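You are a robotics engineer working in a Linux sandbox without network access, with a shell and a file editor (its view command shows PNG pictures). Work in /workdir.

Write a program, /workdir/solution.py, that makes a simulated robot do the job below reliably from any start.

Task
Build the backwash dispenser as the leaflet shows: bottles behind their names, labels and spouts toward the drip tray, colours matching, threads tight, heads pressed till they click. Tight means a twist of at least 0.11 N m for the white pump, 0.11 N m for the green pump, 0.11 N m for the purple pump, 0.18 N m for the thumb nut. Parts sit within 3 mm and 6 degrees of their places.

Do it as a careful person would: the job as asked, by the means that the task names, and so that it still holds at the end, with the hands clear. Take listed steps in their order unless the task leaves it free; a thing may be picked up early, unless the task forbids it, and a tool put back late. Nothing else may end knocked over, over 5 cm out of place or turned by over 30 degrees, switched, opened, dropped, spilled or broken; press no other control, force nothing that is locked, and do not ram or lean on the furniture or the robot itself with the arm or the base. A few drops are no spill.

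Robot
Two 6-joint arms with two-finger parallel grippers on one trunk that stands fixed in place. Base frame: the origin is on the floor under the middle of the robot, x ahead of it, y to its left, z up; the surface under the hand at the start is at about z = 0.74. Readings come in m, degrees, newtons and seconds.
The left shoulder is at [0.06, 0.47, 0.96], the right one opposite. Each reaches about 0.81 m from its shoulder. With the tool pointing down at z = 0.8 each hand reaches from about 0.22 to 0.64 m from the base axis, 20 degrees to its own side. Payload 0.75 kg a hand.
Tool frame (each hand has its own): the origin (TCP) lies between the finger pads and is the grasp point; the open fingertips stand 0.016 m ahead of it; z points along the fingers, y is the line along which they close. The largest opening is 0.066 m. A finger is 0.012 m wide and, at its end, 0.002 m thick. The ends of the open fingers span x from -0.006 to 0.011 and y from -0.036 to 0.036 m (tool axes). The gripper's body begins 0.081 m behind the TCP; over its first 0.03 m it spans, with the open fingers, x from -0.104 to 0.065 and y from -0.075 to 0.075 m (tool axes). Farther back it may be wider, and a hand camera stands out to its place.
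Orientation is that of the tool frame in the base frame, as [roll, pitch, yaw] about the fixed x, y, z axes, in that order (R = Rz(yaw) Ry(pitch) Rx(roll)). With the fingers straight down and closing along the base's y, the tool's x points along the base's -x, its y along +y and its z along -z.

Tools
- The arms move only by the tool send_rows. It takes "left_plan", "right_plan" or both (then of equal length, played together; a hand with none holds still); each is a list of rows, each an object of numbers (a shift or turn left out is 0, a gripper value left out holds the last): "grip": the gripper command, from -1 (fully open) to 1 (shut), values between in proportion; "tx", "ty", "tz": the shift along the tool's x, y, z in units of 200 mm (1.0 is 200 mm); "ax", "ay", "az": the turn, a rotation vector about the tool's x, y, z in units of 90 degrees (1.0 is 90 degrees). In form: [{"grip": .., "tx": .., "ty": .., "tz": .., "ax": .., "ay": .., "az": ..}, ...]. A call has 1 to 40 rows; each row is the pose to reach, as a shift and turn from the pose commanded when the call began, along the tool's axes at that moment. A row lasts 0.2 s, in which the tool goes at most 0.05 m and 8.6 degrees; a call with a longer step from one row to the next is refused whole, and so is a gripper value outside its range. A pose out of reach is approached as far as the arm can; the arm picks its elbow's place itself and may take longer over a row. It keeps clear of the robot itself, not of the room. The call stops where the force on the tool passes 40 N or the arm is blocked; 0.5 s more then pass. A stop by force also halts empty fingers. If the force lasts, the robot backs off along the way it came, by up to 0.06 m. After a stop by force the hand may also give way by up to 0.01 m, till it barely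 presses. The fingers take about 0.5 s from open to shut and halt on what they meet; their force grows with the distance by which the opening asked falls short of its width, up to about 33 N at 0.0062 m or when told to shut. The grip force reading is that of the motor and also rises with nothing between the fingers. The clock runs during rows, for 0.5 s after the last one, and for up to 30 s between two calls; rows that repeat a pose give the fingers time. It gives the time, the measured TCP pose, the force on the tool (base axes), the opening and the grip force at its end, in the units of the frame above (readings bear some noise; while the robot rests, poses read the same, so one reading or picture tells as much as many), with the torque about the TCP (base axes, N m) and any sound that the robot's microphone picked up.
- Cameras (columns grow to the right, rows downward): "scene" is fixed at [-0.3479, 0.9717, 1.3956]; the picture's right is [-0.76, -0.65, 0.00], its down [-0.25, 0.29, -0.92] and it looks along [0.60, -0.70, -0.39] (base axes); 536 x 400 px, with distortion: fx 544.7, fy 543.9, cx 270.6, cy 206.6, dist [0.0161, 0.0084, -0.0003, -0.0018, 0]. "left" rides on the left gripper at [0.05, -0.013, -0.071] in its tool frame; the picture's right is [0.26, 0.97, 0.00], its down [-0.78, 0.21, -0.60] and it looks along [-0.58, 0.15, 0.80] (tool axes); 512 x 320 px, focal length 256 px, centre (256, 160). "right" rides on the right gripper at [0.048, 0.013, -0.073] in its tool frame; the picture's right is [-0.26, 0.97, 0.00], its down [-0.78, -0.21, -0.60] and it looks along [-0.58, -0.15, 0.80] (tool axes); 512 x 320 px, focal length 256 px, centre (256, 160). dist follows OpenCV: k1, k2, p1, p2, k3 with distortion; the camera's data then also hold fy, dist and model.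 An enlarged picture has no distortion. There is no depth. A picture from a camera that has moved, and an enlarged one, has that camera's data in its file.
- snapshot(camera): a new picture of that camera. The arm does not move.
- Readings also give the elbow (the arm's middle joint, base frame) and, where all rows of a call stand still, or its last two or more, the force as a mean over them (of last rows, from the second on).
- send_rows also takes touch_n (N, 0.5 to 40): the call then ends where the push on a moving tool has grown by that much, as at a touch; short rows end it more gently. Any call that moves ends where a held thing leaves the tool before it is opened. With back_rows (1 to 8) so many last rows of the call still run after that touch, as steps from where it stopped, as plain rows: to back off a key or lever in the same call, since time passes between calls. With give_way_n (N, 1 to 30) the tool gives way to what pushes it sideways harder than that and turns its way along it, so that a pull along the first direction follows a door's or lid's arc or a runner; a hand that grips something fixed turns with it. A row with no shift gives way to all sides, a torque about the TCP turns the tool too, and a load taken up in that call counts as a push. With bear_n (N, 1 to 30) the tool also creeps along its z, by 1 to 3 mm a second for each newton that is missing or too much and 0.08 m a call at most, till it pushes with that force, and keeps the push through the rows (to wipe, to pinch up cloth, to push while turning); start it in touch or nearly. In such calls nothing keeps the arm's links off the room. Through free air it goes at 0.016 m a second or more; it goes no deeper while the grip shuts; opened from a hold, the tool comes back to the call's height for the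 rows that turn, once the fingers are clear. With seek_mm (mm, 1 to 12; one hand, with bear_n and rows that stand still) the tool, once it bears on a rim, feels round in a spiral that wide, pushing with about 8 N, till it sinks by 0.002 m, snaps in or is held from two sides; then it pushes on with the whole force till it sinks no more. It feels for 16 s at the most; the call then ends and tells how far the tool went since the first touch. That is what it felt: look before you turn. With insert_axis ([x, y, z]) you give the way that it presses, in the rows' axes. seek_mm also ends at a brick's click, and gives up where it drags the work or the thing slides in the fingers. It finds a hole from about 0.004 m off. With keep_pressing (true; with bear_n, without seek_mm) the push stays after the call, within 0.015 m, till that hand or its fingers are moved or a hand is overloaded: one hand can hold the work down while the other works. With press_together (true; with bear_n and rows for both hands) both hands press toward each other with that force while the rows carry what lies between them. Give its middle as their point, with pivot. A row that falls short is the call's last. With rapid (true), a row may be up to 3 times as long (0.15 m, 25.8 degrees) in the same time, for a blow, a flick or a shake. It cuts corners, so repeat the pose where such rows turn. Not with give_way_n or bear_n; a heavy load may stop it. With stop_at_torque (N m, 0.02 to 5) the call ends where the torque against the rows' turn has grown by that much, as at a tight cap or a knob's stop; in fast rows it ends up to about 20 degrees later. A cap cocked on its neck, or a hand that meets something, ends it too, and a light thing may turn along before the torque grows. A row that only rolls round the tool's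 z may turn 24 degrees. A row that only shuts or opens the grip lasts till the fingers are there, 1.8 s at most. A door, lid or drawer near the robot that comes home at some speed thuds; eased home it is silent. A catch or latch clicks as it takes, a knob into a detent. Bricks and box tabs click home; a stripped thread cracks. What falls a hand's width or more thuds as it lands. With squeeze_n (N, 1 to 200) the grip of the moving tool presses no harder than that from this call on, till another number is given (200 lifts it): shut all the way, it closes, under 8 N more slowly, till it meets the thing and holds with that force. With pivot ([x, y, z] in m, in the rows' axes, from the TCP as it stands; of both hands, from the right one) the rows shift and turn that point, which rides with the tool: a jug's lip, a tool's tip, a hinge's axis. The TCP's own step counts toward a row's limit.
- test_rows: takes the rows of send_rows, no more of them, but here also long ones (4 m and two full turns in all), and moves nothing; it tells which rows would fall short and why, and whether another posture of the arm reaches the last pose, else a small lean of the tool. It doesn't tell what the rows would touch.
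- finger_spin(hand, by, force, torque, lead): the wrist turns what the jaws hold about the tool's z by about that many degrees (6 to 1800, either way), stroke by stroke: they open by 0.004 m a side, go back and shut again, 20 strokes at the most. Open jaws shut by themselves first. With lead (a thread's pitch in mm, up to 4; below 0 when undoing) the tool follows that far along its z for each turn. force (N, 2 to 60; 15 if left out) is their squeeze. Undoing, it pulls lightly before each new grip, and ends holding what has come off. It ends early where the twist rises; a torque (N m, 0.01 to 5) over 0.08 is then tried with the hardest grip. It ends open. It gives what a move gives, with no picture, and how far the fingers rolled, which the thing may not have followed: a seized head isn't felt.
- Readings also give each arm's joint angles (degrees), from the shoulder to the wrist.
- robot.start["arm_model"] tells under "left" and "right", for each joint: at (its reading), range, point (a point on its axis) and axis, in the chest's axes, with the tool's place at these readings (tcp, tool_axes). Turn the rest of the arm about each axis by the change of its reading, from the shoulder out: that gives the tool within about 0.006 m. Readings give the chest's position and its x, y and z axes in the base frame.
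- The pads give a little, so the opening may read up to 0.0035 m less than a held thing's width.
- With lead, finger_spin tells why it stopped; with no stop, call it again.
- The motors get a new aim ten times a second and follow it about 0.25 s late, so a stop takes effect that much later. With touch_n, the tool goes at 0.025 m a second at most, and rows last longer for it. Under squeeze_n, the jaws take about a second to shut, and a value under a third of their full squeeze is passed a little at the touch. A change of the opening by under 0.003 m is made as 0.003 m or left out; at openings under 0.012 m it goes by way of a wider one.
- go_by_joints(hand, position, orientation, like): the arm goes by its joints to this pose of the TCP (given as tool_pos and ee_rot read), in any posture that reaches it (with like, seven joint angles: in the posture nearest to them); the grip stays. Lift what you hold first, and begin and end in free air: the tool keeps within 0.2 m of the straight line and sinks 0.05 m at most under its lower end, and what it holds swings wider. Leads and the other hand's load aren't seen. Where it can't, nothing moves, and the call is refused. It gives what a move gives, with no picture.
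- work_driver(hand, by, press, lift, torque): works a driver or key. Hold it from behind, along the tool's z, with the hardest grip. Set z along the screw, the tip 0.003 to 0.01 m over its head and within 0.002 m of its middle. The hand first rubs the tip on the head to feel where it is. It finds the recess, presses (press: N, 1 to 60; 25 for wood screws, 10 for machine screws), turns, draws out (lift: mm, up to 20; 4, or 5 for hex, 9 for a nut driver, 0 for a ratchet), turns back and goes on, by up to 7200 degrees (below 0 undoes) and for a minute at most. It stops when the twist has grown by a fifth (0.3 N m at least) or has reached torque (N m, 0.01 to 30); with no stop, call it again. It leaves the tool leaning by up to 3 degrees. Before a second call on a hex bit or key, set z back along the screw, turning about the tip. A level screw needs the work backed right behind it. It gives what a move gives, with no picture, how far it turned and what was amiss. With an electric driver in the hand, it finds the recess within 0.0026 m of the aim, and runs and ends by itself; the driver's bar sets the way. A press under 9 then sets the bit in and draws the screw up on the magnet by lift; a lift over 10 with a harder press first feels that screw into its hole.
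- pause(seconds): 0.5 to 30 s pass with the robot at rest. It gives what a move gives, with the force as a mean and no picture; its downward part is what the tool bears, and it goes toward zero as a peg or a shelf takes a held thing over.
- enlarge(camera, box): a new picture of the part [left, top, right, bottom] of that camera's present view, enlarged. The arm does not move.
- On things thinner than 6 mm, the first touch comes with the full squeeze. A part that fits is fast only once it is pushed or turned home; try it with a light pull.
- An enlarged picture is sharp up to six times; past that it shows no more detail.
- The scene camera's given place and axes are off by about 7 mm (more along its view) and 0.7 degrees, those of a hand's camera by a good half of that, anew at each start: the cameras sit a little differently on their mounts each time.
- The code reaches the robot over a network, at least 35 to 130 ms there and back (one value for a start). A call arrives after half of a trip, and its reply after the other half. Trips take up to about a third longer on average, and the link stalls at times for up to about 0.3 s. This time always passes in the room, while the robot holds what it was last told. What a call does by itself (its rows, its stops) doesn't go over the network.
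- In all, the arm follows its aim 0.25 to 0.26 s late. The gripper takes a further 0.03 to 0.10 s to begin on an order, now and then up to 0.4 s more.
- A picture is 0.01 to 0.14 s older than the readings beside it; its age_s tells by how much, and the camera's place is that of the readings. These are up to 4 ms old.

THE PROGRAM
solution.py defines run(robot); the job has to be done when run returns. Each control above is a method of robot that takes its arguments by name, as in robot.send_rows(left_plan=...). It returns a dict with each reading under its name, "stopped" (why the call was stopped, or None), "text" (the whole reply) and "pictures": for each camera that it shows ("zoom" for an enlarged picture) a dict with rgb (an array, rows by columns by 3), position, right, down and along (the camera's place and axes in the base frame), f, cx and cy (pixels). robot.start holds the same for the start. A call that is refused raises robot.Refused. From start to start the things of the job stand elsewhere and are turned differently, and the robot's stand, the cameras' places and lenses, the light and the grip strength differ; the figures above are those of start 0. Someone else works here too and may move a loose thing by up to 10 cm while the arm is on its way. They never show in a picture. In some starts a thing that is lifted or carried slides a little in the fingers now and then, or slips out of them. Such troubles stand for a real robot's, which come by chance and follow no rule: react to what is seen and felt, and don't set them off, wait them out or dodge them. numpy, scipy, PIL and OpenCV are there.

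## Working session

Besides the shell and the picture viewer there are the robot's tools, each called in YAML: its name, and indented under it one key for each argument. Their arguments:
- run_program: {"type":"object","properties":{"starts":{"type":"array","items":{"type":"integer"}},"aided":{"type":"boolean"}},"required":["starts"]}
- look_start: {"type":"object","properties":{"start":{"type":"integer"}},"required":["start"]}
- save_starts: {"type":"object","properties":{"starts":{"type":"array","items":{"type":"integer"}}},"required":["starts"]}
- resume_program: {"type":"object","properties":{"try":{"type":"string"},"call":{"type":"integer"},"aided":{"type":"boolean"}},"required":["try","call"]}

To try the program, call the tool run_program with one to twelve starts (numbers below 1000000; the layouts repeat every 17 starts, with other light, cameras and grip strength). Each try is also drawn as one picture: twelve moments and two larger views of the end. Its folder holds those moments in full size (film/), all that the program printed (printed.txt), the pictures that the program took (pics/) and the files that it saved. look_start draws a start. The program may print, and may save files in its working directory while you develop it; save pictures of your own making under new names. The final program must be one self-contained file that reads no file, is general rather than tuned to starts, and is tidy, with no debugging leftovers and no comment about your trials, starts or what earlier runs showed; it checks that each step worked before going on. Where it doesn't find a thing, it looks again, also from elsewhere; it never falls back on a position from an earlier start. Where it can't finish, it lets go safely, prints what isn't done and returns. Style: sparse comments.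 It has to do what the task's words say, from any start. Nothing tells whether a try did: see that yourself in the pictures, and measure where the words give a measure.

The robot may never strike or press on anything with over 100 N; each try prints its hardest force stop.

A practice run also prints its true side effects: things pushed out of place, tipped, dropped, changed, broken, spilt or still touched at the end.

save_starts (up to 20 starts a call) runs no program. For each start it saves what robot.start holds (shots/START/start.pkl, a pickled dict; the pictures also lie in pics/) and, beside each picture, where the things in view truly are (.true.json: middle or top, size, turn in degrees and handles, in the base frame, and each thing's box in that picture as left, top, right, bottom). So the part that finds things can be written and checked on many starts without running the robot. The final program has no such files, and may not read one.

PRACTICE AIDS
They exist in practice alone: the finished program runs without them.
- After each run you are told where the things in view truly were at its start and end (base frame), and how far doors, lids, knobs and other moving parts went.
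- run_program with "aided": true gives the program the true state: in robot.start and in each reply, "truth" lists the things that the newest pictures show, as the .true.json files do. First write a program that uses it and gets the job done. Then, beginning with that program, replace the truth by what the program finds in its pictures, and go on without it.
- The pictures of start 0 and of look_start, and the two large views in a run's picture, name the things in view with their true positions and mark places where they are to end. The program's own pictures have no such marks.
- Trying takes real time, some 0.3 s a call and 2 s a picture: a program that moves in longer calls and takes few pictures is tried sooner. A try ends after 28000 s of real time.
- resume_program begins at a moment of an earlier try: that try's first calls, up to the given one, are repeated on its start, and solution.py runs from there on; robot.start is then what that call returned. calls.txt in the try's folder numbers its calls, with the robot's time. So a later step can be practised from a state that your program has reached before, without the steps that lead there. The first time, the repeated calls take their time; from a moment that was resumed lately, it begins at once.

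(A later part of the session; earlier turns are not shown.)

```bash
cd /workdir && cat src/f_plan.py
```

```text
# ---------------------------------------------------------------- planning

PAD = 3.5       # mm from the TCP to the middle of the pads, along the tool's x
MAKESHIFT = 2   # the cost of a grasp that only serves to fetch a pump


def pinch(point, R, depth):
    return shift(*np.array(point) * MM) @ R @ shift(-PAD * MM, 0, -depth * MM)


@functools.lru_cache
def grasps(kind):
    """Hand poses in the part's frame, the widths held, the openings to come with, and the costs."""
    out = []

    def around(z, width, depth, most, cost=0, spare=18):
        for azimuth, tilt in itertools.product(range(0, 360, 10), np.arange(-most, most + 1, 7.5)):
            out.append((pinch((0, 0, z), pointing(azimuth, tilt), depth), width, width + spare, cost))

    def across(z, width, depth, places, skews=(0,), cost=0):
        for y, azimuth, tilt, skew in itertools.product(both(places), (90, -90), range(-55, 56, 5), both(skews)):
            out.append((pinch((0, y, z), turn(EY, skew) @ pointing(azimuth, tilt), depth), width, width + 16,
                        (y / 45) ** 2 + (skew / 12) ** 2 + cost))

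    def endwise(y, z, width, depth, cost):
        for place, azimuth, tilt in itertools.product(pm(y), (0, 180), range(-50, 51, 5)):
            out.append((pinch((0, place, z), pointing(azimuth, tilt), depth), width, width + 16, cost))

    def both(values):
        return sorted({*values, *np.negative(values)})

    if kind == 'pump':
        around(11, 33.4, 8, 142.5, spare=14)
        for z, width in ((-13, 15), (-50, 5.4), (-70, 5.4), (-88, 5.4)):
            around(z, width, 12, 142.5, MAKESHIFT + abs(z) / 40, spare=14)
        for azimuth, side in itertools.product(range(0, 360, 5), (90, -90)):
            out.append((pinch((0, 0, 9.7), pointing(azimuth, 90, side), 24.5), 19.4, 32, MAKESHIFT))
    elif kind == 'holder':
        for y, z, side, tilt, roll in itertools.product(pm(90.6), (40, 50, 60), pm(1), range(40, 81, 5), (0, 180)):
            out.append((pinch((-12 * side, y, z), pointing(0, tilt * side, roll), 5), 7.4, 26, 0))
    elif kind == 'tray':
        across(13, 46, 10, (0, 25, 50, 75))
        endwise(103.7, 12, 2.5, 11, 4)
    elif kind == 'grid':
        across(23, 14, 8, (35,))
        endwise(35, 23, 24, 8, 1.5)
    elif kind == 'bar':
        across(4, 42, 7, (0, 35, 70), (0, 7, 14, 21))
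        across(5.5, 42, 13, (0, 35), cost=3)
    else:
        around(*dict(bottle=(112, 24.6, 4, 75), nut=(12, 27, 9, 60), head=(13, 25.6, 8, 60))[kind])
    return [np.array(column) for column in zip(*out)]


def tilt_of(T):
    return np.arccos(np.clip(T[..., 2, 2], -1, 1)) / DEG


class Space:
    """The things that a hand has to keep clear of."""

    def __init__(self, bodies, bounds, floor=TABLE):
        self.X = np.vstack([apply(b.T, b.shape.points) for b in bodies]).astype(np.float32)
        self.X = self.X[self.X[:, 2] > TABLE + 3 * MM]
        self.bounds, self.floor, self.known = bounds, floor, {}

    def room(self, shape, T, far=0.03):
        """The shape's distance from things and walls, and its height over the table, in mm."""
        C = apply(T, shape.corners)
        lo, hi = C.min(0), C.max(0)
        X = self.X[self.X[:, 2] > lo[2] - far]
        X = (X[((X > lo - far) & (X < hi + far)).all(1)] - T[:3, 3]) @ T[:3, :3]
        X = X[((X > shape.lo - far) & (X < shape.hi + far)).all(1)]
        d = min(shape.distance(X).min() if len(X) else far, far, lo[1] - self.bounds[0], self.bounds[1] - hi[1])
        return d / MM, (lo[2] - self.floor) / MM

    def hand_room(self, arm, T, gap):
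        key = (arm.side, gap, (T[:3] * 2000).round().astype(int).tobytes())
            things, table = self.room(hand_shape(gap, arm.side), T)
            self.known[key] = min(things, table + 3)

    def way_out(self, arm, T, gap, length=0.055):
        """The cost of the best straight way between T and free air, and its far end."""
        best = np.inf, None
        here = self.hand_room(arm, T, gap)
        for up in (0.0, 1.0, 5.0) if here > 1 else ():
            way = [shift(*unit(up * EZ - T[:3, 2]) * length * s) @ T for s in (0.15, 0.35, 0.65, 1)]
            cost = strain(arm.joints(way)).max() / 2 + 0.02 * up
            if cost < best[0]:
                room = min(here, *[self.hand_room(arm, W, gap) - 1.5 * i for i, W in enumerate(way)])
                cost += (max(8 - room, 0) / 3.5) ** 2 if room > 1 else np.inf
                if cost < best[0]:
                    best = cost, way[-1]
                if room >= min(here, 8):
                    break
        return best

    def travel_room(self, arm, q, gap):
        T = arm.pose(q)
        room = min(self.room(hand_shape(gap, arm.side), T))
        wrist = T[:3, 3] - HAND * T[:3, 2]
        room = min(room, (min(wrist[0], T[0, 3] - 0.04) - 0.12) / MM)
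        if arm.held:
            P = T @ arm.pinch.rel @ arm.held.rel
            room = min(room, *self.room(arm.held.shape, P))
            if arm.held.kind == 'bottle' and tilt_of(P) > tilt_of(arm.held.T) + 30:
                return -np.inf
        return room

    def route(self, arm, goal, gap):
        """Joint postures that lead from where the arm is to the goal through free air."""
        ends = [(arm.pose(q)[:3, 3], self.travel_room(arm, q, gap)) for q in (arm.q, goal)]

        def clear(a, b):
            n = int(np.abs((b - a) / (1.5, 1.5, 2, 4, 4, 6)).max()) + 1
            for s in sorted(range(1, n + 1), key=lambda i: -(i & -i)):
                q = a + (b - a) * s / n
                p = arm.pose(q)[:3, 3]
                need = min(25, *[room - 2 + 0.2 * norm(p - end) / MM for end, room in ends])
                if self.travel_room(arm, q, gap) < need:
                    return False
            return True

        def raised(q, height):
            T = arm.pose(q)
            inward = unit((arm.shoulder - T[:3, 3]) * (1, 1, 0))
            Q = arm.joints([shift(*height * EZ + back * inward) @ T for back in (0, 0.03, 0.06, 0.1, 0.15)])
            cost = strain(Q) + 0.3 * np.arange(5) + np.abs(Q - q).max(1) / 60
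            return Q[cost.argmin()] if cost.min() < np.inf else q - (0, 110 * height, 0, 0, 0, 0)

        def ways():
            yield [goal]
            for height in (0.04, 0.08, 0.13, 0.2):
                top = max(ends[0][0][2], ends[1][0][2]) + height - 0.04
                yield [raised((arm.q + goal) / 2, height), goal]
                a, b = raised(arm.q, top - ends[0][0][2]), raised(goal, top - ends[1][0][2])
                yield [a, b, goal]
                yield [a, raised((a + b) / 2, 0.06), b, goal]
            chance = np.random.default_rng(0)
            for _ in range(400):
                a, b = [raised(q, chance.uniform(0.02, 0.2)) + chance.normal(0, 3, 6) for q in (arm.q, goal)]
                middle = (a + b) / 2 + chance.normal(0, (10, 15, 15, 30, 25, 30))
                if strain(np.array([a, middle, b])).max() < np.inf:
                    yield [a, middle, b, goal]

        for way in ways():
            if all(clear(a, b) for a, b in zip([arm.q] + way, way)):
                return way
        raise Trouble(f'the {arm.name} arm finds no free way')


class Move:
    def __init__(self, cost, arm, grasp, width, gap, goal):
        self.cost, self.arm, self.grasp, self.width, self.gap, self.goal = cost, arm, grasp, width, gap, goal
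        self.then = None


@functools.lru_cache
def usable_grasps(kind):
    def clear(G, width, gap, _):
        X = apply(inv(G), SHAPES[kind].points)
        return (hand_shape(int(gap), 1).distance(X).min() > 0.8 * MM
                and finger_shape(round(width + 4)).distance(X).min() > 0.5 * MM)
    ok = np.array([clear(*grasp) for grasp in zip(*grasps(kind))])
    return [column[ok] for column in grasps(kind)]


class Planner:
    """Chooses arms and grasps that take a part to one of its goal poses, by way of the table if need be."""

    def __init__(self, arms, part, space):
        self.arms, self.part, self.space = arms, part, space
        self.G, self.width, self.gap, self.cost = usable_grasps(part.kind)

    def reach(self, arm, poses, rise):
        """Cost of each grasp at each pose, and up to some height over it, for the arm alone."""
        H = np.array(poses)[:, None] @ self.G
        lean = 180 - tilt_of(H)
        cost = (lean / 50) ** 2 + (H[..., 2, 1] / 0.35) ** 2
        corners = np.array([(-97, 0, -84), (67, 0, -79), (0, 77, -73), (0, -77, -73)]) * MM
        ok = (lean < 95) & (np.abs(H[..., 2, 1]) < 0.65) & ((H[..., 2, :3] @ corners.T).min(-1) + H[..., 2, 3] > TABLE)
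        ok &= H[..., 2, 3] + 0.0156 * H[..., 2, 2] - np.abs(H[..., 2, 1]) * self.gap * MM / 2 > TABLE
        if self.part.kind == 'pump' and tilt_of(poses[0]) < 30:
            ok &= (self.cost < MAKESHIFT) & (lean > 25)
        Q = arm.joints([shift(z=s * rise) @ H[ok] for s in (0, 0.5, 1)])
        cost[~ok] = np.inf
        cost[ok] += strain(Q).max(0) + np.where(np.ptp(Q, axis=0).max(1) < 70, 0, np.inf)
        return cost

    def crowding(self, arm, pose, i):
        return self.space.way_out(arm, pose @ self.G[i], int(self.gap[i]))[0]

    def table(self, starts, goals, rise):
        """Lower bounds on the cost, by arm, start, goal and grasp."""
        return np.array([self.reach(arm, starts, 0.04)[:, None] + self.reach(arm, goals, rise) + self.cost
                         for arm in self.arms])

    def easiest(self, poses, rise=0.04):
        """The least cost of having the hand on the part in one of these poses, and the hand's body there."""
        bound, best = np.array([self.reach(arm, poses, rise) + self.cost for arm in self.arms]), (np.inf, None)
        for k in np.argsort(bound, axis=None)[:1500]:
            a, g, i = np.unravel_index(k, bound.shape)
            if bound[a, g, i] >= best[0] - 0.2:
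                break
            hand = Node(poses[g] @ self.G[i], None, hand_shape(int(self.gap[i]), self.arms[a].side))
            best = min(best, (bound[a, g, i] + self.crowding(self.arms[a], poses[g], i), hand), key=lambda b: b[0])
        return best

    def direct(self, start, goals, rise, limit=np.inf, extra=0.0):
        bound = self.table([start], goals, rise)[:, 0] + np.reshape(extra, (-1, 1))
        best = None
        for k in np.argsort(bound, axis=None)[:3000]:
            a, g, i = np.unravel_index(k, bound.shape)
            cost = bound[a, g, i]
            if cost >= limit:
                break
            cost += self.crowding(self.arms[a], start, i)
            if cost < limit:
                cost += self.crowding(self.arms[a], goals[g], i)
            if cost < limit:
                best, limit = Move(cost, self.arms[a], self.G[i], self.width[i], int(self.gap[i]), goals[g]), cost - 0.2
        return best

    def along(self, start, way):
        """A grasp that serves all along a way, whose first pose is its end."""
        poses, best = [start] + way, None
        for arm in self.arms:
            bound = self.reach(arm, poses, 0).max(0)
            for i in np.flatnonzero(bound < np.inf):
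                cost = bound[i] + max(self.crowding(arm, T, i) for T in poses)
                if cost < (best.cost if best else np.inf):
                    best = Move(cost, arm, self.G[i], self.width[i], int(self.gap[i]), way[0])
        return best

    def relay(self, start, stops, extra, goals, rise, limit=np.inf):
        """The first of two moves, to the best of the stops on the table."""
        at_stop = np.array([self.reach(arm, stops, 0.04) for arm in self.arms])
        ends = [np.array([self.reach(arm, poses, height).min(0) + self.cost for arm in self.arms])
                for poses, height in (([start], 0.04), (goals, rise))]
        for (a, arm), i in itertools.product(enumerate(self.arms), range(len(self.G))):
            if ends[0][a, i] < np.inf:
                ends[0][a, i] += self.crowding(arm, start, i)
        first, second = [(at_stop + end[:, None]).min((0, 2)) for end in ends]
        bound, best = first + second + extra, None
        for tried, k in enumerate(np.argsort(bound)[:150]):
            if bound[k] >= limit or (best and tried > 25):
                break
            there = self.direct(start, [stops[k]], 0.04, limit - extra[k] - second[k])
            on = there and self.direct(stops[k], goals, rise, limit - extra[k] - there.cost)
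            if on:
                best, best.then = there, on
                best.cost += on.cost + extra[k]
                limit = best.cost - 0.2
        return best
```

```bash
cd /workdir && cat src/d_fit.py src/g_world.py
```

```text
# ---------------------------------------------------------------- fitting shapes to pictures

TONE = np.log(np.arange(256, dtype=np.float32) + 30)


class Picture:
    def __init__(self, data, camera):
        self.rgb = np.array(data['rgb'], np.uint8)
        self.f, self.centre = data['f'], np.array([data['cx'], data['cy']]) - 0.5
        self.size = np.array(self.rgb.shape[1::-1])
        self.camera = camera
        self.tone = cv2.GaussianBlur(TONE[self.rgb], (0, 0), 0.8)
        self.maps, self.tints = {}, None

    def hues(self):
        """Red and blue against green, and green itself, as logarithms."""
        L = np.log(cv2.GaussianBlur(self.rgb.astype(np.float32), (0, 0), 1) + 10)
        return np.dstack([L[..., ::2] - L[..., 1:2], L[..., 1]])

    def classify(self, cast):
        """Sorts the pixels by how their colour differs from that of the table."""
        table = np.r_[cast, np.percentile(self.hues[..., 2], 85)]
        bare = (norm(self.hues[..., :2] - cast) < 0.03) & (self.hues[..., 2] > table[2] - 0.6)
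        if bare.sum() > 4000:
            table = np.median(self.hues[bare], axis=0)
        self.shades = self.hues - table
        r, b, light = np.moveaxis(self.shades, 2, 0)
        grey = (b - r > 0.09) & (b < 0.3) & (r > -0.17) & (b > 0.03)
        self.tints = (WHITE * (grey & (light > -0.3)) | DARK * (grey & (light < -0.15)) | GREEN * ((r < -0.15) & (b < 0.04))
                      | PURPLE * ((b > 0.27) & (r > -0.02)) | BRASS * ((b < -0.35) & (r < 0.27) & (light > -0.9))
                      | WOOD * ((abs(b + 0.26) < 0.15) & (abs(r - 0.15) < 0.08) & (light > -0.8))
                      | AMBER * ((r > np.where(light < -0.6, 0.08, 0.22)) & (b < 0.08) & (b > -1.2 * r - 0.03))
                      | BARE * ((np.hypot(r, b) < 0.045) & (light > -0.7))).astype(np.uint8)

    def at(self, image, X):
        u = np.clip(np.round(self.project(X)), 0, self.size - 1).astype(int)
        return image[u[..., 1], u[..., 0]]

    def shows(self, X, others):
        return self.inside(self.project(X), 4) & ~hidden(self.camera.p, X, others)

    def local(self, X):
        return apply(inv(self.camera.T), X)

    def project(self, X):
        c = self.local(X)
        return c[..., :2] / np.maximum(c[..., 2:], 1e-3) * self.f + self.centre

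    def inside(self, u, margin=2):
        return ((u >= margin) & (u <= self.size - 1 - margin)).all(-1)

    def rays(self, u):
        d = (np.asarray(u, float) - self.centre) / self.f
        return np.concatenate([d, np.ones_like(d[..., :1])], -1) @ self.camera.T[:3, :3].T

    def lift(self, u, z):
        """The points at height z that are seen at the pixels u."""
        d, eye = self.rays(u), self.camera.p
        return eye + d * (z - eye[2]) / np.minimum(d[..., 2:], -1e-3)


def sample(image, u):
    u = u.astype(np.float32)
    return cv2.remap(image, u[..., 0], u[..., 1], cv2.INTER_LINEAR, borderMode=cv2.BORDER_REPLICATE)


def hidden(eye, X, bodies, own=None, grow=0.7 * MM):
    out = np.zeros(len(X), bool)
    length = norm(X - eye)
    d = (X - eye) / length[:, None]
    for body in bodies:
        c = body.middle - eye
        near = ~out & (norm(d * np.clip(d @ c, 0, length)[:, None] - c) < body.shape.radius + grow)
        if near.any() and not (body.eye and norm(body.eye.p - eye) < 0.02):
            W = inv(body.T)
            joined = own is not None and (body is own or body is own.parent)
            out[near] = body.shape.hides(apply(W, eye), apply(W, X[near]), -0.35 * MM if joined else grow)
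    return out


def outline(pic, body, others=(), spacing=5.0, margin=3):
    """The visible edge samples of a body: points, picture normals, polarity, weight, curve."""
    E, T = body.shape.edges, body.T
    K = inv(pic.camera.T) @ T
    c = apply(K, E[:, :3])
    z = np.maximum(c[:, 2:], 1e-3)
    t = E[:, 3:6] @ K[:3, :3].T
    step = (t[:, :2] - c[:, :2] / z * t[:, 2:]) / z * pic.f * MM
    stride = 2 ** np.clip(np.round(np.log2(spacing / (norm(step) + 1e-6))), 0, 5)
    keep = (c[:, 2] > 0.02) & (E[:, 12] % stride == 0)
    E, stride, step = E[keep], stride[keep], step[keep]
    view = unit(inv(K)[:3, 3] - E[:, :3])
    side = unit(np.cross(E[:, 3:6], view))
    facing = (side * unit(E[:, 6:9])).sum(1)
    loose = norm(E[:, 6:9]) == 0
    side *= np.where(loose, np.sign(E[:, 9]), np.sign(facing))[:, None]
    local = E[:, :3] + side * np.abs(E[:, 9:10])
    X = apply(T, local)
    u = pic.project(X)
    n = unit(step[:, ::-1] * (1, -1))
    n *= np.sign(((pic.project(apply(T, local + side * 1e-4)) - u) * n).sum(1))[:, None]
    corner = norm(E[:, 6:9]) > 1.2
    contour = ~corner | (np.abs(facing) > 0.7)
    keep = pic.inside(u, margin) & (contour | (E[:, 9] == 0)) & (np.abs((view * E[:, 3:6]).sum(1)) < 0.96)
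    probe = apply(T, local + unit(E[:, 6:9]) * 0.42 * np.abs(E[:, 9:10]))
    keep[keep] = ~hidden(pic.camera.p, probe[keep], [body], body)
    keep[keep] = ~hidden(pic.camera.p, X[keep], [b for b in others if b is not body], body)
    weight = E[:, 11] * np.where(contour, 1, 0.5) * np.minimum(stride, 8) / 8
    return local[keep], n[keep], (E[:, 10] * contour)[keep], weight[keep], E[keep, 13].astype(int)


def balanced(weight, n):
    """Weights under which the short ends of a long thing count nearly as much as its sides."""
    M = np.linalg.inv((n.T * weight) @ n / weight.sum() + 0.07 * np.eye(2))
    even = weight * ((n @ M) * n).sum(1)
    return even * weight.sum() / even.sum()


def edge_peaks(pic, u, n, pol, reach):
    """Offsets and strengths of the picture's edges along each normal."""
    k = np.arange(-reach - 2, reach + 3)
    line = u[:, None] + n[:, None] * k[:, None]
    along = (n[:, ::-1] * (1.5, -1.5))[:, None]
    tone = sum(sample(pic.tone, line + s * along) for s in (-1, 0, 1)) / 3
    g = (tone[:, 2:] - tone[:, :-2]) / 2
    m = np.sqrt((g * g).mean(2))
    a, b, c = m[:, :-2], m[:, 1:-1], m[:, 2:]
    peak = (b > a) & (b >= c) & (g[:, 1:-1].sum(2) * pol[:, None] >= 0) & pic.inside(line[:, 2:-2], 1)
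    offset = k[2:-2] + np.clip(0.5 * (a - c) / np.minimum(a - 2 * b + c, -1e-9), -0.5, 0.5)
    strength = peak * b * b / (b * b + 0.014 ** 2) * (0.6 + 0.4 * b / (b + 0.05))
    best = np.argsort(-strength * np.exp(-0.5 * (offset / reach) ** 2), axis=1)[:, :6]
    return np.take_along_axis(offset, best, 1), np.take_along_axis(strength, best, 1)


class Track:
    """The edges of one body in one picture, with the picture's edges near them."""

    def __init__(self, pic, body, others, reach):
        self.pic, self.body = pic, body
        self.local, self.n, pol, self.weight, self.curve = outline(pic, body, others)
        if len(self.local):
            X = apply(body.T, self.local)
            self.u = pic.project(X)
            self.scale = pic.f * MM / pic.local(X)[:, 2]
            pixels = int(np.clip(reach * np.median(self.scale), 4, 70))
            self.offset, self.strength = edge_peaks(pic, self.u, self.n, pol, pixels)

    def match(self, blur):
        X = apply(self.body.T, self.local)
        miss = self.offset - ((self.pic.project(X) - self.u) * self.n).sum(1)[:, None]
        sigma = np.hypot(blur * self.scale, 0.6)
        w = self.strength * np.exp(-0.5 * (miss / sigma[:, None]) ** 2)
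        total = w.sum(1) + 1e-9
        return X, (w * miss).sum(1) / total, total / (total + 0.15), sigma, w.max(1)

    def equations(self, nodes, blur):
        """The normal equations, allowing for each edge being drawn a little off as a whole."""
        X, miss, trust, sigma, _ = self.match(blur)
        c = self.pic.local(X)
        g = np.c_[self.n, -(self.n * c[:, :2]).sum(1) / c[:, 2]] * self.pic.f / c[:, 2:]
        g = g @ self.pic.camera.T[:3, :3].T
        J = np.zeros((len(X), 6 * len(nodes)))
        for i, node in enumerate(nodes):
            sign = (node in self.body.chain()) - (node in self.pic.camera.chain())
            if sign:
                J[:, 6 * i:6 * i + 6] = sign * np.c_[g, np.cross(X - node.p, g)] @ reframe(node.T)
        A, w = np.c_[J, miss], 0.4 * trust * self.weight / sigma ** 2 * max(1, blur / 0.4) ** 2
        starts = np.unique(self.curve, return_index=True)[1]
        sums = np.add.reduceat(A * w[:, None], starts)
        slack = np.add.reduceat(w, starts) + 1 / np.hypot(0.15 * self.scale[starts], 0.2) ** 2
        N = (A.T * w) @ A - (sums.T / slack) @ sums
        return N[:-1, :-1], N[:-1, -1]


class Fit:
    """Moves the free nodes (node: prior covariance) till the bodies' edges meet those in the pictures."""

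    def __init__(self, pics, bodies, free, others=(), reach=4.0, priors=None, pairs=None):
        self.nodes = list(free)
        priors = {**{node: node.rel for node in free}, **(priors or {})}
        others = list(dict.fromkeys([*bodies, *others]))
        P = np.zeros((6 * len(free),) * 2)
        for i, node in enumerate(free):
            P[6 * i:6 * i + 6, 6 * i:6 * i + 6] = np.linalg.inv(free[node])
        self.H = P
        for span, blurs in ((reach, np.geomspace(reach / 2, 0.4, 7)), (1.5, (0.4, 0.3, 0.2, 0.2, 0.2))):
            tracks = [Track(pic, body, others, span) for pic, body in pairs or itertools.product(pics, bodies)]
            self.tracks = [t for t in tracks if len(t.local)]
            for blur in blurs if free else ():
                H = P
                b = P @ np.concatenate([twist(inv(node.rel) @ priors[node]) for node in free])
                for track in self.tracks:
                    dH, db = track.equations(self.nodes, blur)
                    H, b = H + dH, b + db
                for node, d in zip(free, np.linalg.solve(H, b).reshape(-1, 6)):
                    node.rel = node.rel @ untwist(d)
                self.H = H
        self.seen, self.found = {}, {}
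        for track in self.tracks:
            hit = np.minimum(track.match(0.35)[4] / 0.4, 1)
            self.seen[track.body] = self.seen.get(track.body, 0) + track.weight.sum()
            self.found[track.body] = self.found.get(track.body, 0) + balanced(track.weight, track.n) @ hit

    def score(self, body):
        """The share of the body's visible edges that the pictures bear out."""
        return self.found.get(body, 0) / (self.seen.get(body, 0) + 1.0)

    def cov(self, node):
        i = 6 * self.nodes.index(node)
        return np.linalg.inv(self.H)[i:i + 6, i:i + 6]


def edge_maps(pic, level):
    """How strongly each place of the reduced picture shows an edge: 16 signed, then 8 unsigned directions."""
    if level not in pic.maps:
        tone = pic.tone
        if level > 1:
            tone = cv2.resize(tone, None, fx=1 / level, fy=1 / level, interpolation=cv2.INTER_AREA)
        g = (cv2.Sobel(tone, cv2.CV_32F, 1, 0) + 1j * cv2.Sobel(tone, cv2.CV_32F, 0, 1)) / 8
        g = np.take_along_axis(g, np.abs(g).argmax(2)[..., None], 2)[..., 0]
        m = np.abs(g) + 1e-9
        strength = m * m / (m * m + 0.025 ** 2) * (0.6 + 0.4 * m / (m + 0.08))
        maps = [strength * np.maximum((g * np.exp(-1j * np.pi * k / 8)).real / m, 0) ** 8 for k in range(16)]
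        maps += [np.maximum(maps[k], maps[k + 8]) for k in range(8)]
        cross = cv2.getStructuringElement(cv2.MORPH_CROSS, (3, 3))
        pic.maps[level] = np.array([cv2.GaussianBlur(cv2.dilate(m.astype(np.float32), cross), (0, 0), 0.7)
                                    for m in maps])
    return pic.maps[level]


def search(pic, body, poses, reach, others=(), grain=2.0, keep=4, on_table=True):
    """Slides the body's outline, in each pose, over the picture; gives the best poses with their scores."""
    home, found = body.rel, []
    scale = pic.f * MM / max(pic.local(apply(poses[0], body.shape.middle))[2], 0.03)
    level = 2 ** int(np.clip(np.round(np.log2(grain * scale / 1.5)), 0, 4))
    R = int(reach * scale / level) + 1
    maps, painted = edge_maps(pic, level), pic.tints is not None and len(body.tints)
    if painted:
        tints, layer = np.unique(body.tints, return_inverse=True)
        maps = np.r_[maps, [cv2.resize(np.float32(pic.tints & t > 0), maps.shape[:0:-1], interpolation=cv2.INTER_AREA)
                            for t in tints]]
    maps = np.pad(maps, ((0, 0), (2 * R + 2,) * 2, (2 * R + 2,) * 2), constant_values=0.25)
    for T in poses:
        body.T = T
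        local, n, pol, weight, _ = outline(pic, body, others, 4.0 * level, -R * level)
        if len(local) < 6:
            continue
        k = np.round(np.arctan2(n[:, 1], n[:, 0]) * 8 / np.pi).astype(int)
        k = np.where(pol == 0, 16 + k % 8, (k + 8 * (pol < 0)) % 16)
        weight = balanced(weight, n)
        if painted:
            on = pic.inside(pic.project(apply(T, body.shape.spots)), -R * level)
            local, k = np.r_[local, body.shape.spots[on]], np.r_[k, 24 + layer[on]]
            weight = np.r_[weight, np.full(on.sum(), 0.4 * weight.sum() / len(on))]
        u = np.round((pic.project(apply(T, local)) + 0.5) / level - 0.5).astype(int) + R + 2
        total = np.zeros((2 * R + 1,) * 2, np.float32)
        for (x, y), j, w in zip(u, k, weight):
            total += np.float32(w) * maps[j, y:y + 2 * R + 1, x:x + 2 * R + 1]
        total /= weight.sum() + 1.0
        tops = np.argwhere(total >= ndimage.maximum_filter(total, 5))
        for y, x in tops[np.argsort(-total[tuple(tops.T)])[:keep]]:
            to = pic.project(body.middle) + (np.array([x, y]) - R) * level
            if on_table:
                to = pic.lift(to, body.middle[2])
            else:
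                to = pic.camera.p + pic.rays(to) * pic.local(body.middle)[2]
            found.append((total[y, x], shift(*to - body.middle) @ T))
    body.rel = home
    best, ends = [], np.array([body.shape.lo, body.shape.hi])
    for score, T in sorted(found, key=lambda f: -f[0]):
        if len(best) < keep and all(norm(apply(T, ends) - apply(B, ends)).max() > 3 * grain * MM for _, B in best):
            best.append((score, T))
    return best



# ---------------------------------------------------------------- getting about and getting one's bearings

SIGHT_LINES = np.array([pointing(azimuth, slant, roll) for slant in (0, 15, 30, 45, 60)
                        for azimuth in range(0, 360, 30 if slant else 360) for roll in range(0, 360, 30)])
ERROR_MODES = np.c_[np.diag([0.3, 0.35, 0.35, 0.5, 0.5, 0.5, 0.5, 0.7, 0.3]), [-1.0, 0, 0, 2.8, 0, 0, 0, 0, 0],
                    [0, 0.85, -1.3, 0, 1.7, 0, 0, 0, 0], [0, 0, 0, 0, 0, 2.4, 0, 0, 0]]


def whitener(cov):
    return np.linalg.inv(np.linalg.cholesky(cov))


class Bearings:
    """Knows where the hands truly are and moves them through free air."""

    def __init__(self, robot):
        self.link = Link(robot)
        self.arms = self.link.arms
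        self.stand = Part('stand', shift(0.55, 0, TABLE))
        self.leaflet = Part('leaflet', shift(0.63, 0, TABLE))
        self.leaflet.attach(self.stand)
        self.things, self.sightings = [self.stand, self.leaflet], []
        self.floor, self.bounds = TABLE + 0.13, (-0.55, 0.7)
        self.parked, self.chance, self.leaflet_seen = [], np.random.default_rng(0), 10

    def other(self, arm):
        return self.arms[arm is self.arms[0]]

    def bodies(self, *without):
        return [b for b in self.things if b not in without] + [b for arm in self.arms for b in (arm.fingers, arm.body)]

    def space(self, *without, arm=None):
        bodies = [b for b in self.things if b not in without and not (arm and b is arm.held)]
        return Space(bodies + ([self.other(arm).body, self.other(arm).fingers] if arm else []), self.bounds, self.floor)

    def go(self, arm, q, speed=1.0):
        if q is None:
            raise Trouble(f'the {arm} arm finds no place to look from')
        other = self.other(arm)
        if other not in self.parked:
            self.travel(other, self.parking(other))
        self.parked = [other]
        self.travel(arm, q, speed)

    def parking(self, arm):
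        return arm.ik(shift(0.3, 0.39 * arm.side, 1.12) @ pointing(-18 * arm.side, 10))

    def travel(self, arm, q, speed=1.0):
        if arm.astray:
            arm.reset(self.parking(arm))
        arm.trust_joints()
        stopped = arm.follow(self.space(arm=arm).route(arm, q, round(float(arm.gap))), speed)
        if stopped:
            raise Trouble(f'the {arm} arm was stopped on its way: {stopped}')

    def vantage(self, arm, X, weights, targets, distances, others, near=0.33, wish=None):
        """The share of the weighted points that the arm's camera can see at best, and the posture for it."""
        eye = arm.camera.rel[:3, 3]
        sight = shift(*eye) @ align(EZ, (0.004, 0, 0.016) - eye)
        H = np.vstack([shift(*t) @ SIGHT_LINES @ shift(z=-d) @ inv(sight) for t in targets for d in distances])
        Q = arm.joints(H)
        keep = (strain(Q) < 4) & (H[:, 2, 3] > self.floor + 0.04)
        H, Q = H[keep], Q[keep]
        C = H @ arm.camera.rel
        c = (X - C[:, None, :3, 3]) @ C[:, :3, :3]
        gain = arm.sees(c) * np.minimum(near / norm(c), 1) ** 2 * weights
        gain *= np.exp(-0.05 * strain(Q) - np.abs(Q - arm.q).max(1) / 1500)[:, None]
        if wish:
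            gain *= wish(Q, C)[:, None]
        best, space, bound = (0, None), self.space(arm=arm), gain.sum(1)
        for k in np.argsort(-bound)[:400]:
            if bound[k] <= 1.03 * best[0]:
                break
            if space.travel_room(arm, Q[k], WIDEST) > 20:
                best = max(best, (gain[k] @ ~hidden(C[k, :3, 3], X, others), Q[k]), key=lambda b: b[0])
        return best

    def fit_camera(self, arm):
        """Finds how the camera sits on the hand, from the fingers' outlines."""
        given, pairs = {arm.camera: arm.camera.rel}, []
        for gap in (14, 40, WIDEST):
            arm.grip(gap)
            pairs.append((arm.picture(), Node(np.eye(4), arm.hand, finger_shape(round(float(arm.gap), 1)))))
        wide, fingers = pairs[-1]
        T = search(wide, fingers, [arm.hand.T @ shift(z=z * MM) for z in range(-9, 10, 3)], 14, on_table=False)[0][1]
        arm.camera.rel = inv(T) @ arm.camera.T
        for reach in (8, 5, 3):
            fit = Fit([], [], {arm.camera: spread(3.5, 0.3)}, (), reach, given, pairs)
        arm.map_view(wide)
        return np.mean([fit.score(body) for _, body in pairs])

    def sight_stand(self, arm, wide, reach):
        probe, best = Node(self.stand.T, None, self.stand.shape), (0, None)
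        steps = np.arange(-reach, reach + 1, 60) * MM
        poses = [self.stand.T @ flat(x, y, 0, yaw) for x in steps for y in steps for yaw in range(-20, 21, 4)]
        for _, probe.rel in search(wide, probe, poses, 60, [arm.fingers], 7):
            for span in (18, 10, 5):
                fit = Fit([wide], [probe], {probe: spread(20, 5)}, [arm.fingers], span)
            best = max(best, (fit.score(probe), probe.T), key=lambda b: b[0])
            if best[0] > 0.82:
                break
        if best[0] < 0.68:
            return False
        probe.T = best[1]
        pics = [wide] + arm.enlarge(wide, apply(probe.T, probe.shape.corners))
        fit = Fit(pics, [probe], {arm.hand: spread(20, 5)}, [arm.fingers], 2.5)
        self.sightings.append((arm, arm.q, inv(probe.T) @ arm.hand.T, whitener(fit.cov(arm.hand) + spread(1, 0.2))))
        around = apply(probe.T, [(x, y, 0) for x in np.arange(-0.2, 0.1, 0.03) for y in np.arange(-0.3, 0.3, 0.03)])
        arm.casts += wide.at(wide.hues[..., :2], around[wide.shows(around, [probe, arm.fingers])]).tolist()
        self.solve_joints()
        return True

    def sight_leaflet(self, arm, wide):
        probe, others = Node(np.eye(4), None, self.leaflet.shape), [arm.fingers, self.stand]
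        poses = [self.stand.T @ flat(x, y, 0, yaw) for x in (0.12, 0.18, 0.24) for y in np.arange(-0.18, 0.19, 0.06)
                 for yaw in range(-12, 13, 6)]
        for _, probe.T in search(wide, probe, poses, 35, others, 6, 2):
            for span in (16, 8, 4):
                fit = Fit([wide], [probe], {probe: spread((20, 20, 2), (0.3, 0.3, 3))}, others, span)
            seen = fit.seen.get(probe, 0) * fit.score(probe) ** 6
            if seen > self.leaflet_seen and fit.cov(probe)[1, 1] < (4 * MM) ** 2:
                self.leaflet_seen, self.leaflet.T = seen, probe.T

    def solve_joints(self):
        """Fits the stand's place and both arms' joint errors to the sightings of the stand."""
        prior = whitener(ERROR_MODES @ ERROR_MODES.T)

        def residuals(x):
            S, errors = flat(*x[:2] * MM, TABLE, x[2]), dict(zip(self.arms, x[3:].reshape(2, -1)))
            return np.concatenate([prior @ e for e in errors.values()] + [
                W @ twist(inv(S @ H) @ arm.fk(q + arm.offsets(q, errors[arm]))) for arm, q, H, W in self.sightings])
        x = np.r_[self.stand.p[:2] / MM, yaw_of(self.stand.T), self.arms[0].errors, self.arms[1].errors]
        x = least_squares(residuals, x, loss='soft_l1', f_scale=2.5, ftol=1e-4).x
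        misfit = norm(residuals(x)[18:].reshape(-1, 6))
        if len(misfit) > 3 and misfit.max() > 8:
            del self.sightings[misfit.argmax()]
            return self.solve_joints()
        self.stand.T = flat(*x[:2] * MM, TABLE, x[2])
        for arm, errors in zip(self.arms, x[3:].reshape(2, -1)):
            arm.errors = errors
            arm.trust_joints()

    def calibrate(self):
        X = self.stand.shape.edges[::25, :3]
        for arm in self.arms:
            been, camera = [], 0

            def novelty(Q, C):
                apart = np.min([norm((Q - q) * (2, 2, 1, 1, 1, 1)) for q in been] + [np.full(len(Q), 150)], axis=0)
                return (apart + 30) * (C[:, 2, 3] > TABLE + 0.26) * (1 if self.sightings else C[:, 2, 3] - TABLE)
            while sum(s[0] is arm for s in self.sightings) < 5:
                if len(been) == 12:
                    raise Trouble(f'the {arm} camera does not find the stand')
                distances = (0.3, 0.36) if self.sightings else (0.4,)
                been.append(self.vantage(arm, apply(self.stand.T, X), 1, [self.stand.p], distances, (), 0.4, novelty)[1])
                if camera < 0.6:
                    self.go(arm, self.parking(arm) + (0, 5 * len(been), -5 * len(been), 0, 0, 0))
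                    arm.reset(arm.q)
                    camera = self.fit_camera(arm)
                self.go(arm, been[-1])
                wide = arm.picture()
                if self.sight_stand(arm, wide, 30 if self.sightings else 120) and self.leaflet_seen < 50:
                    self.sight_leaflet(arm, wide)
        self.leaflet.attach(None)
```

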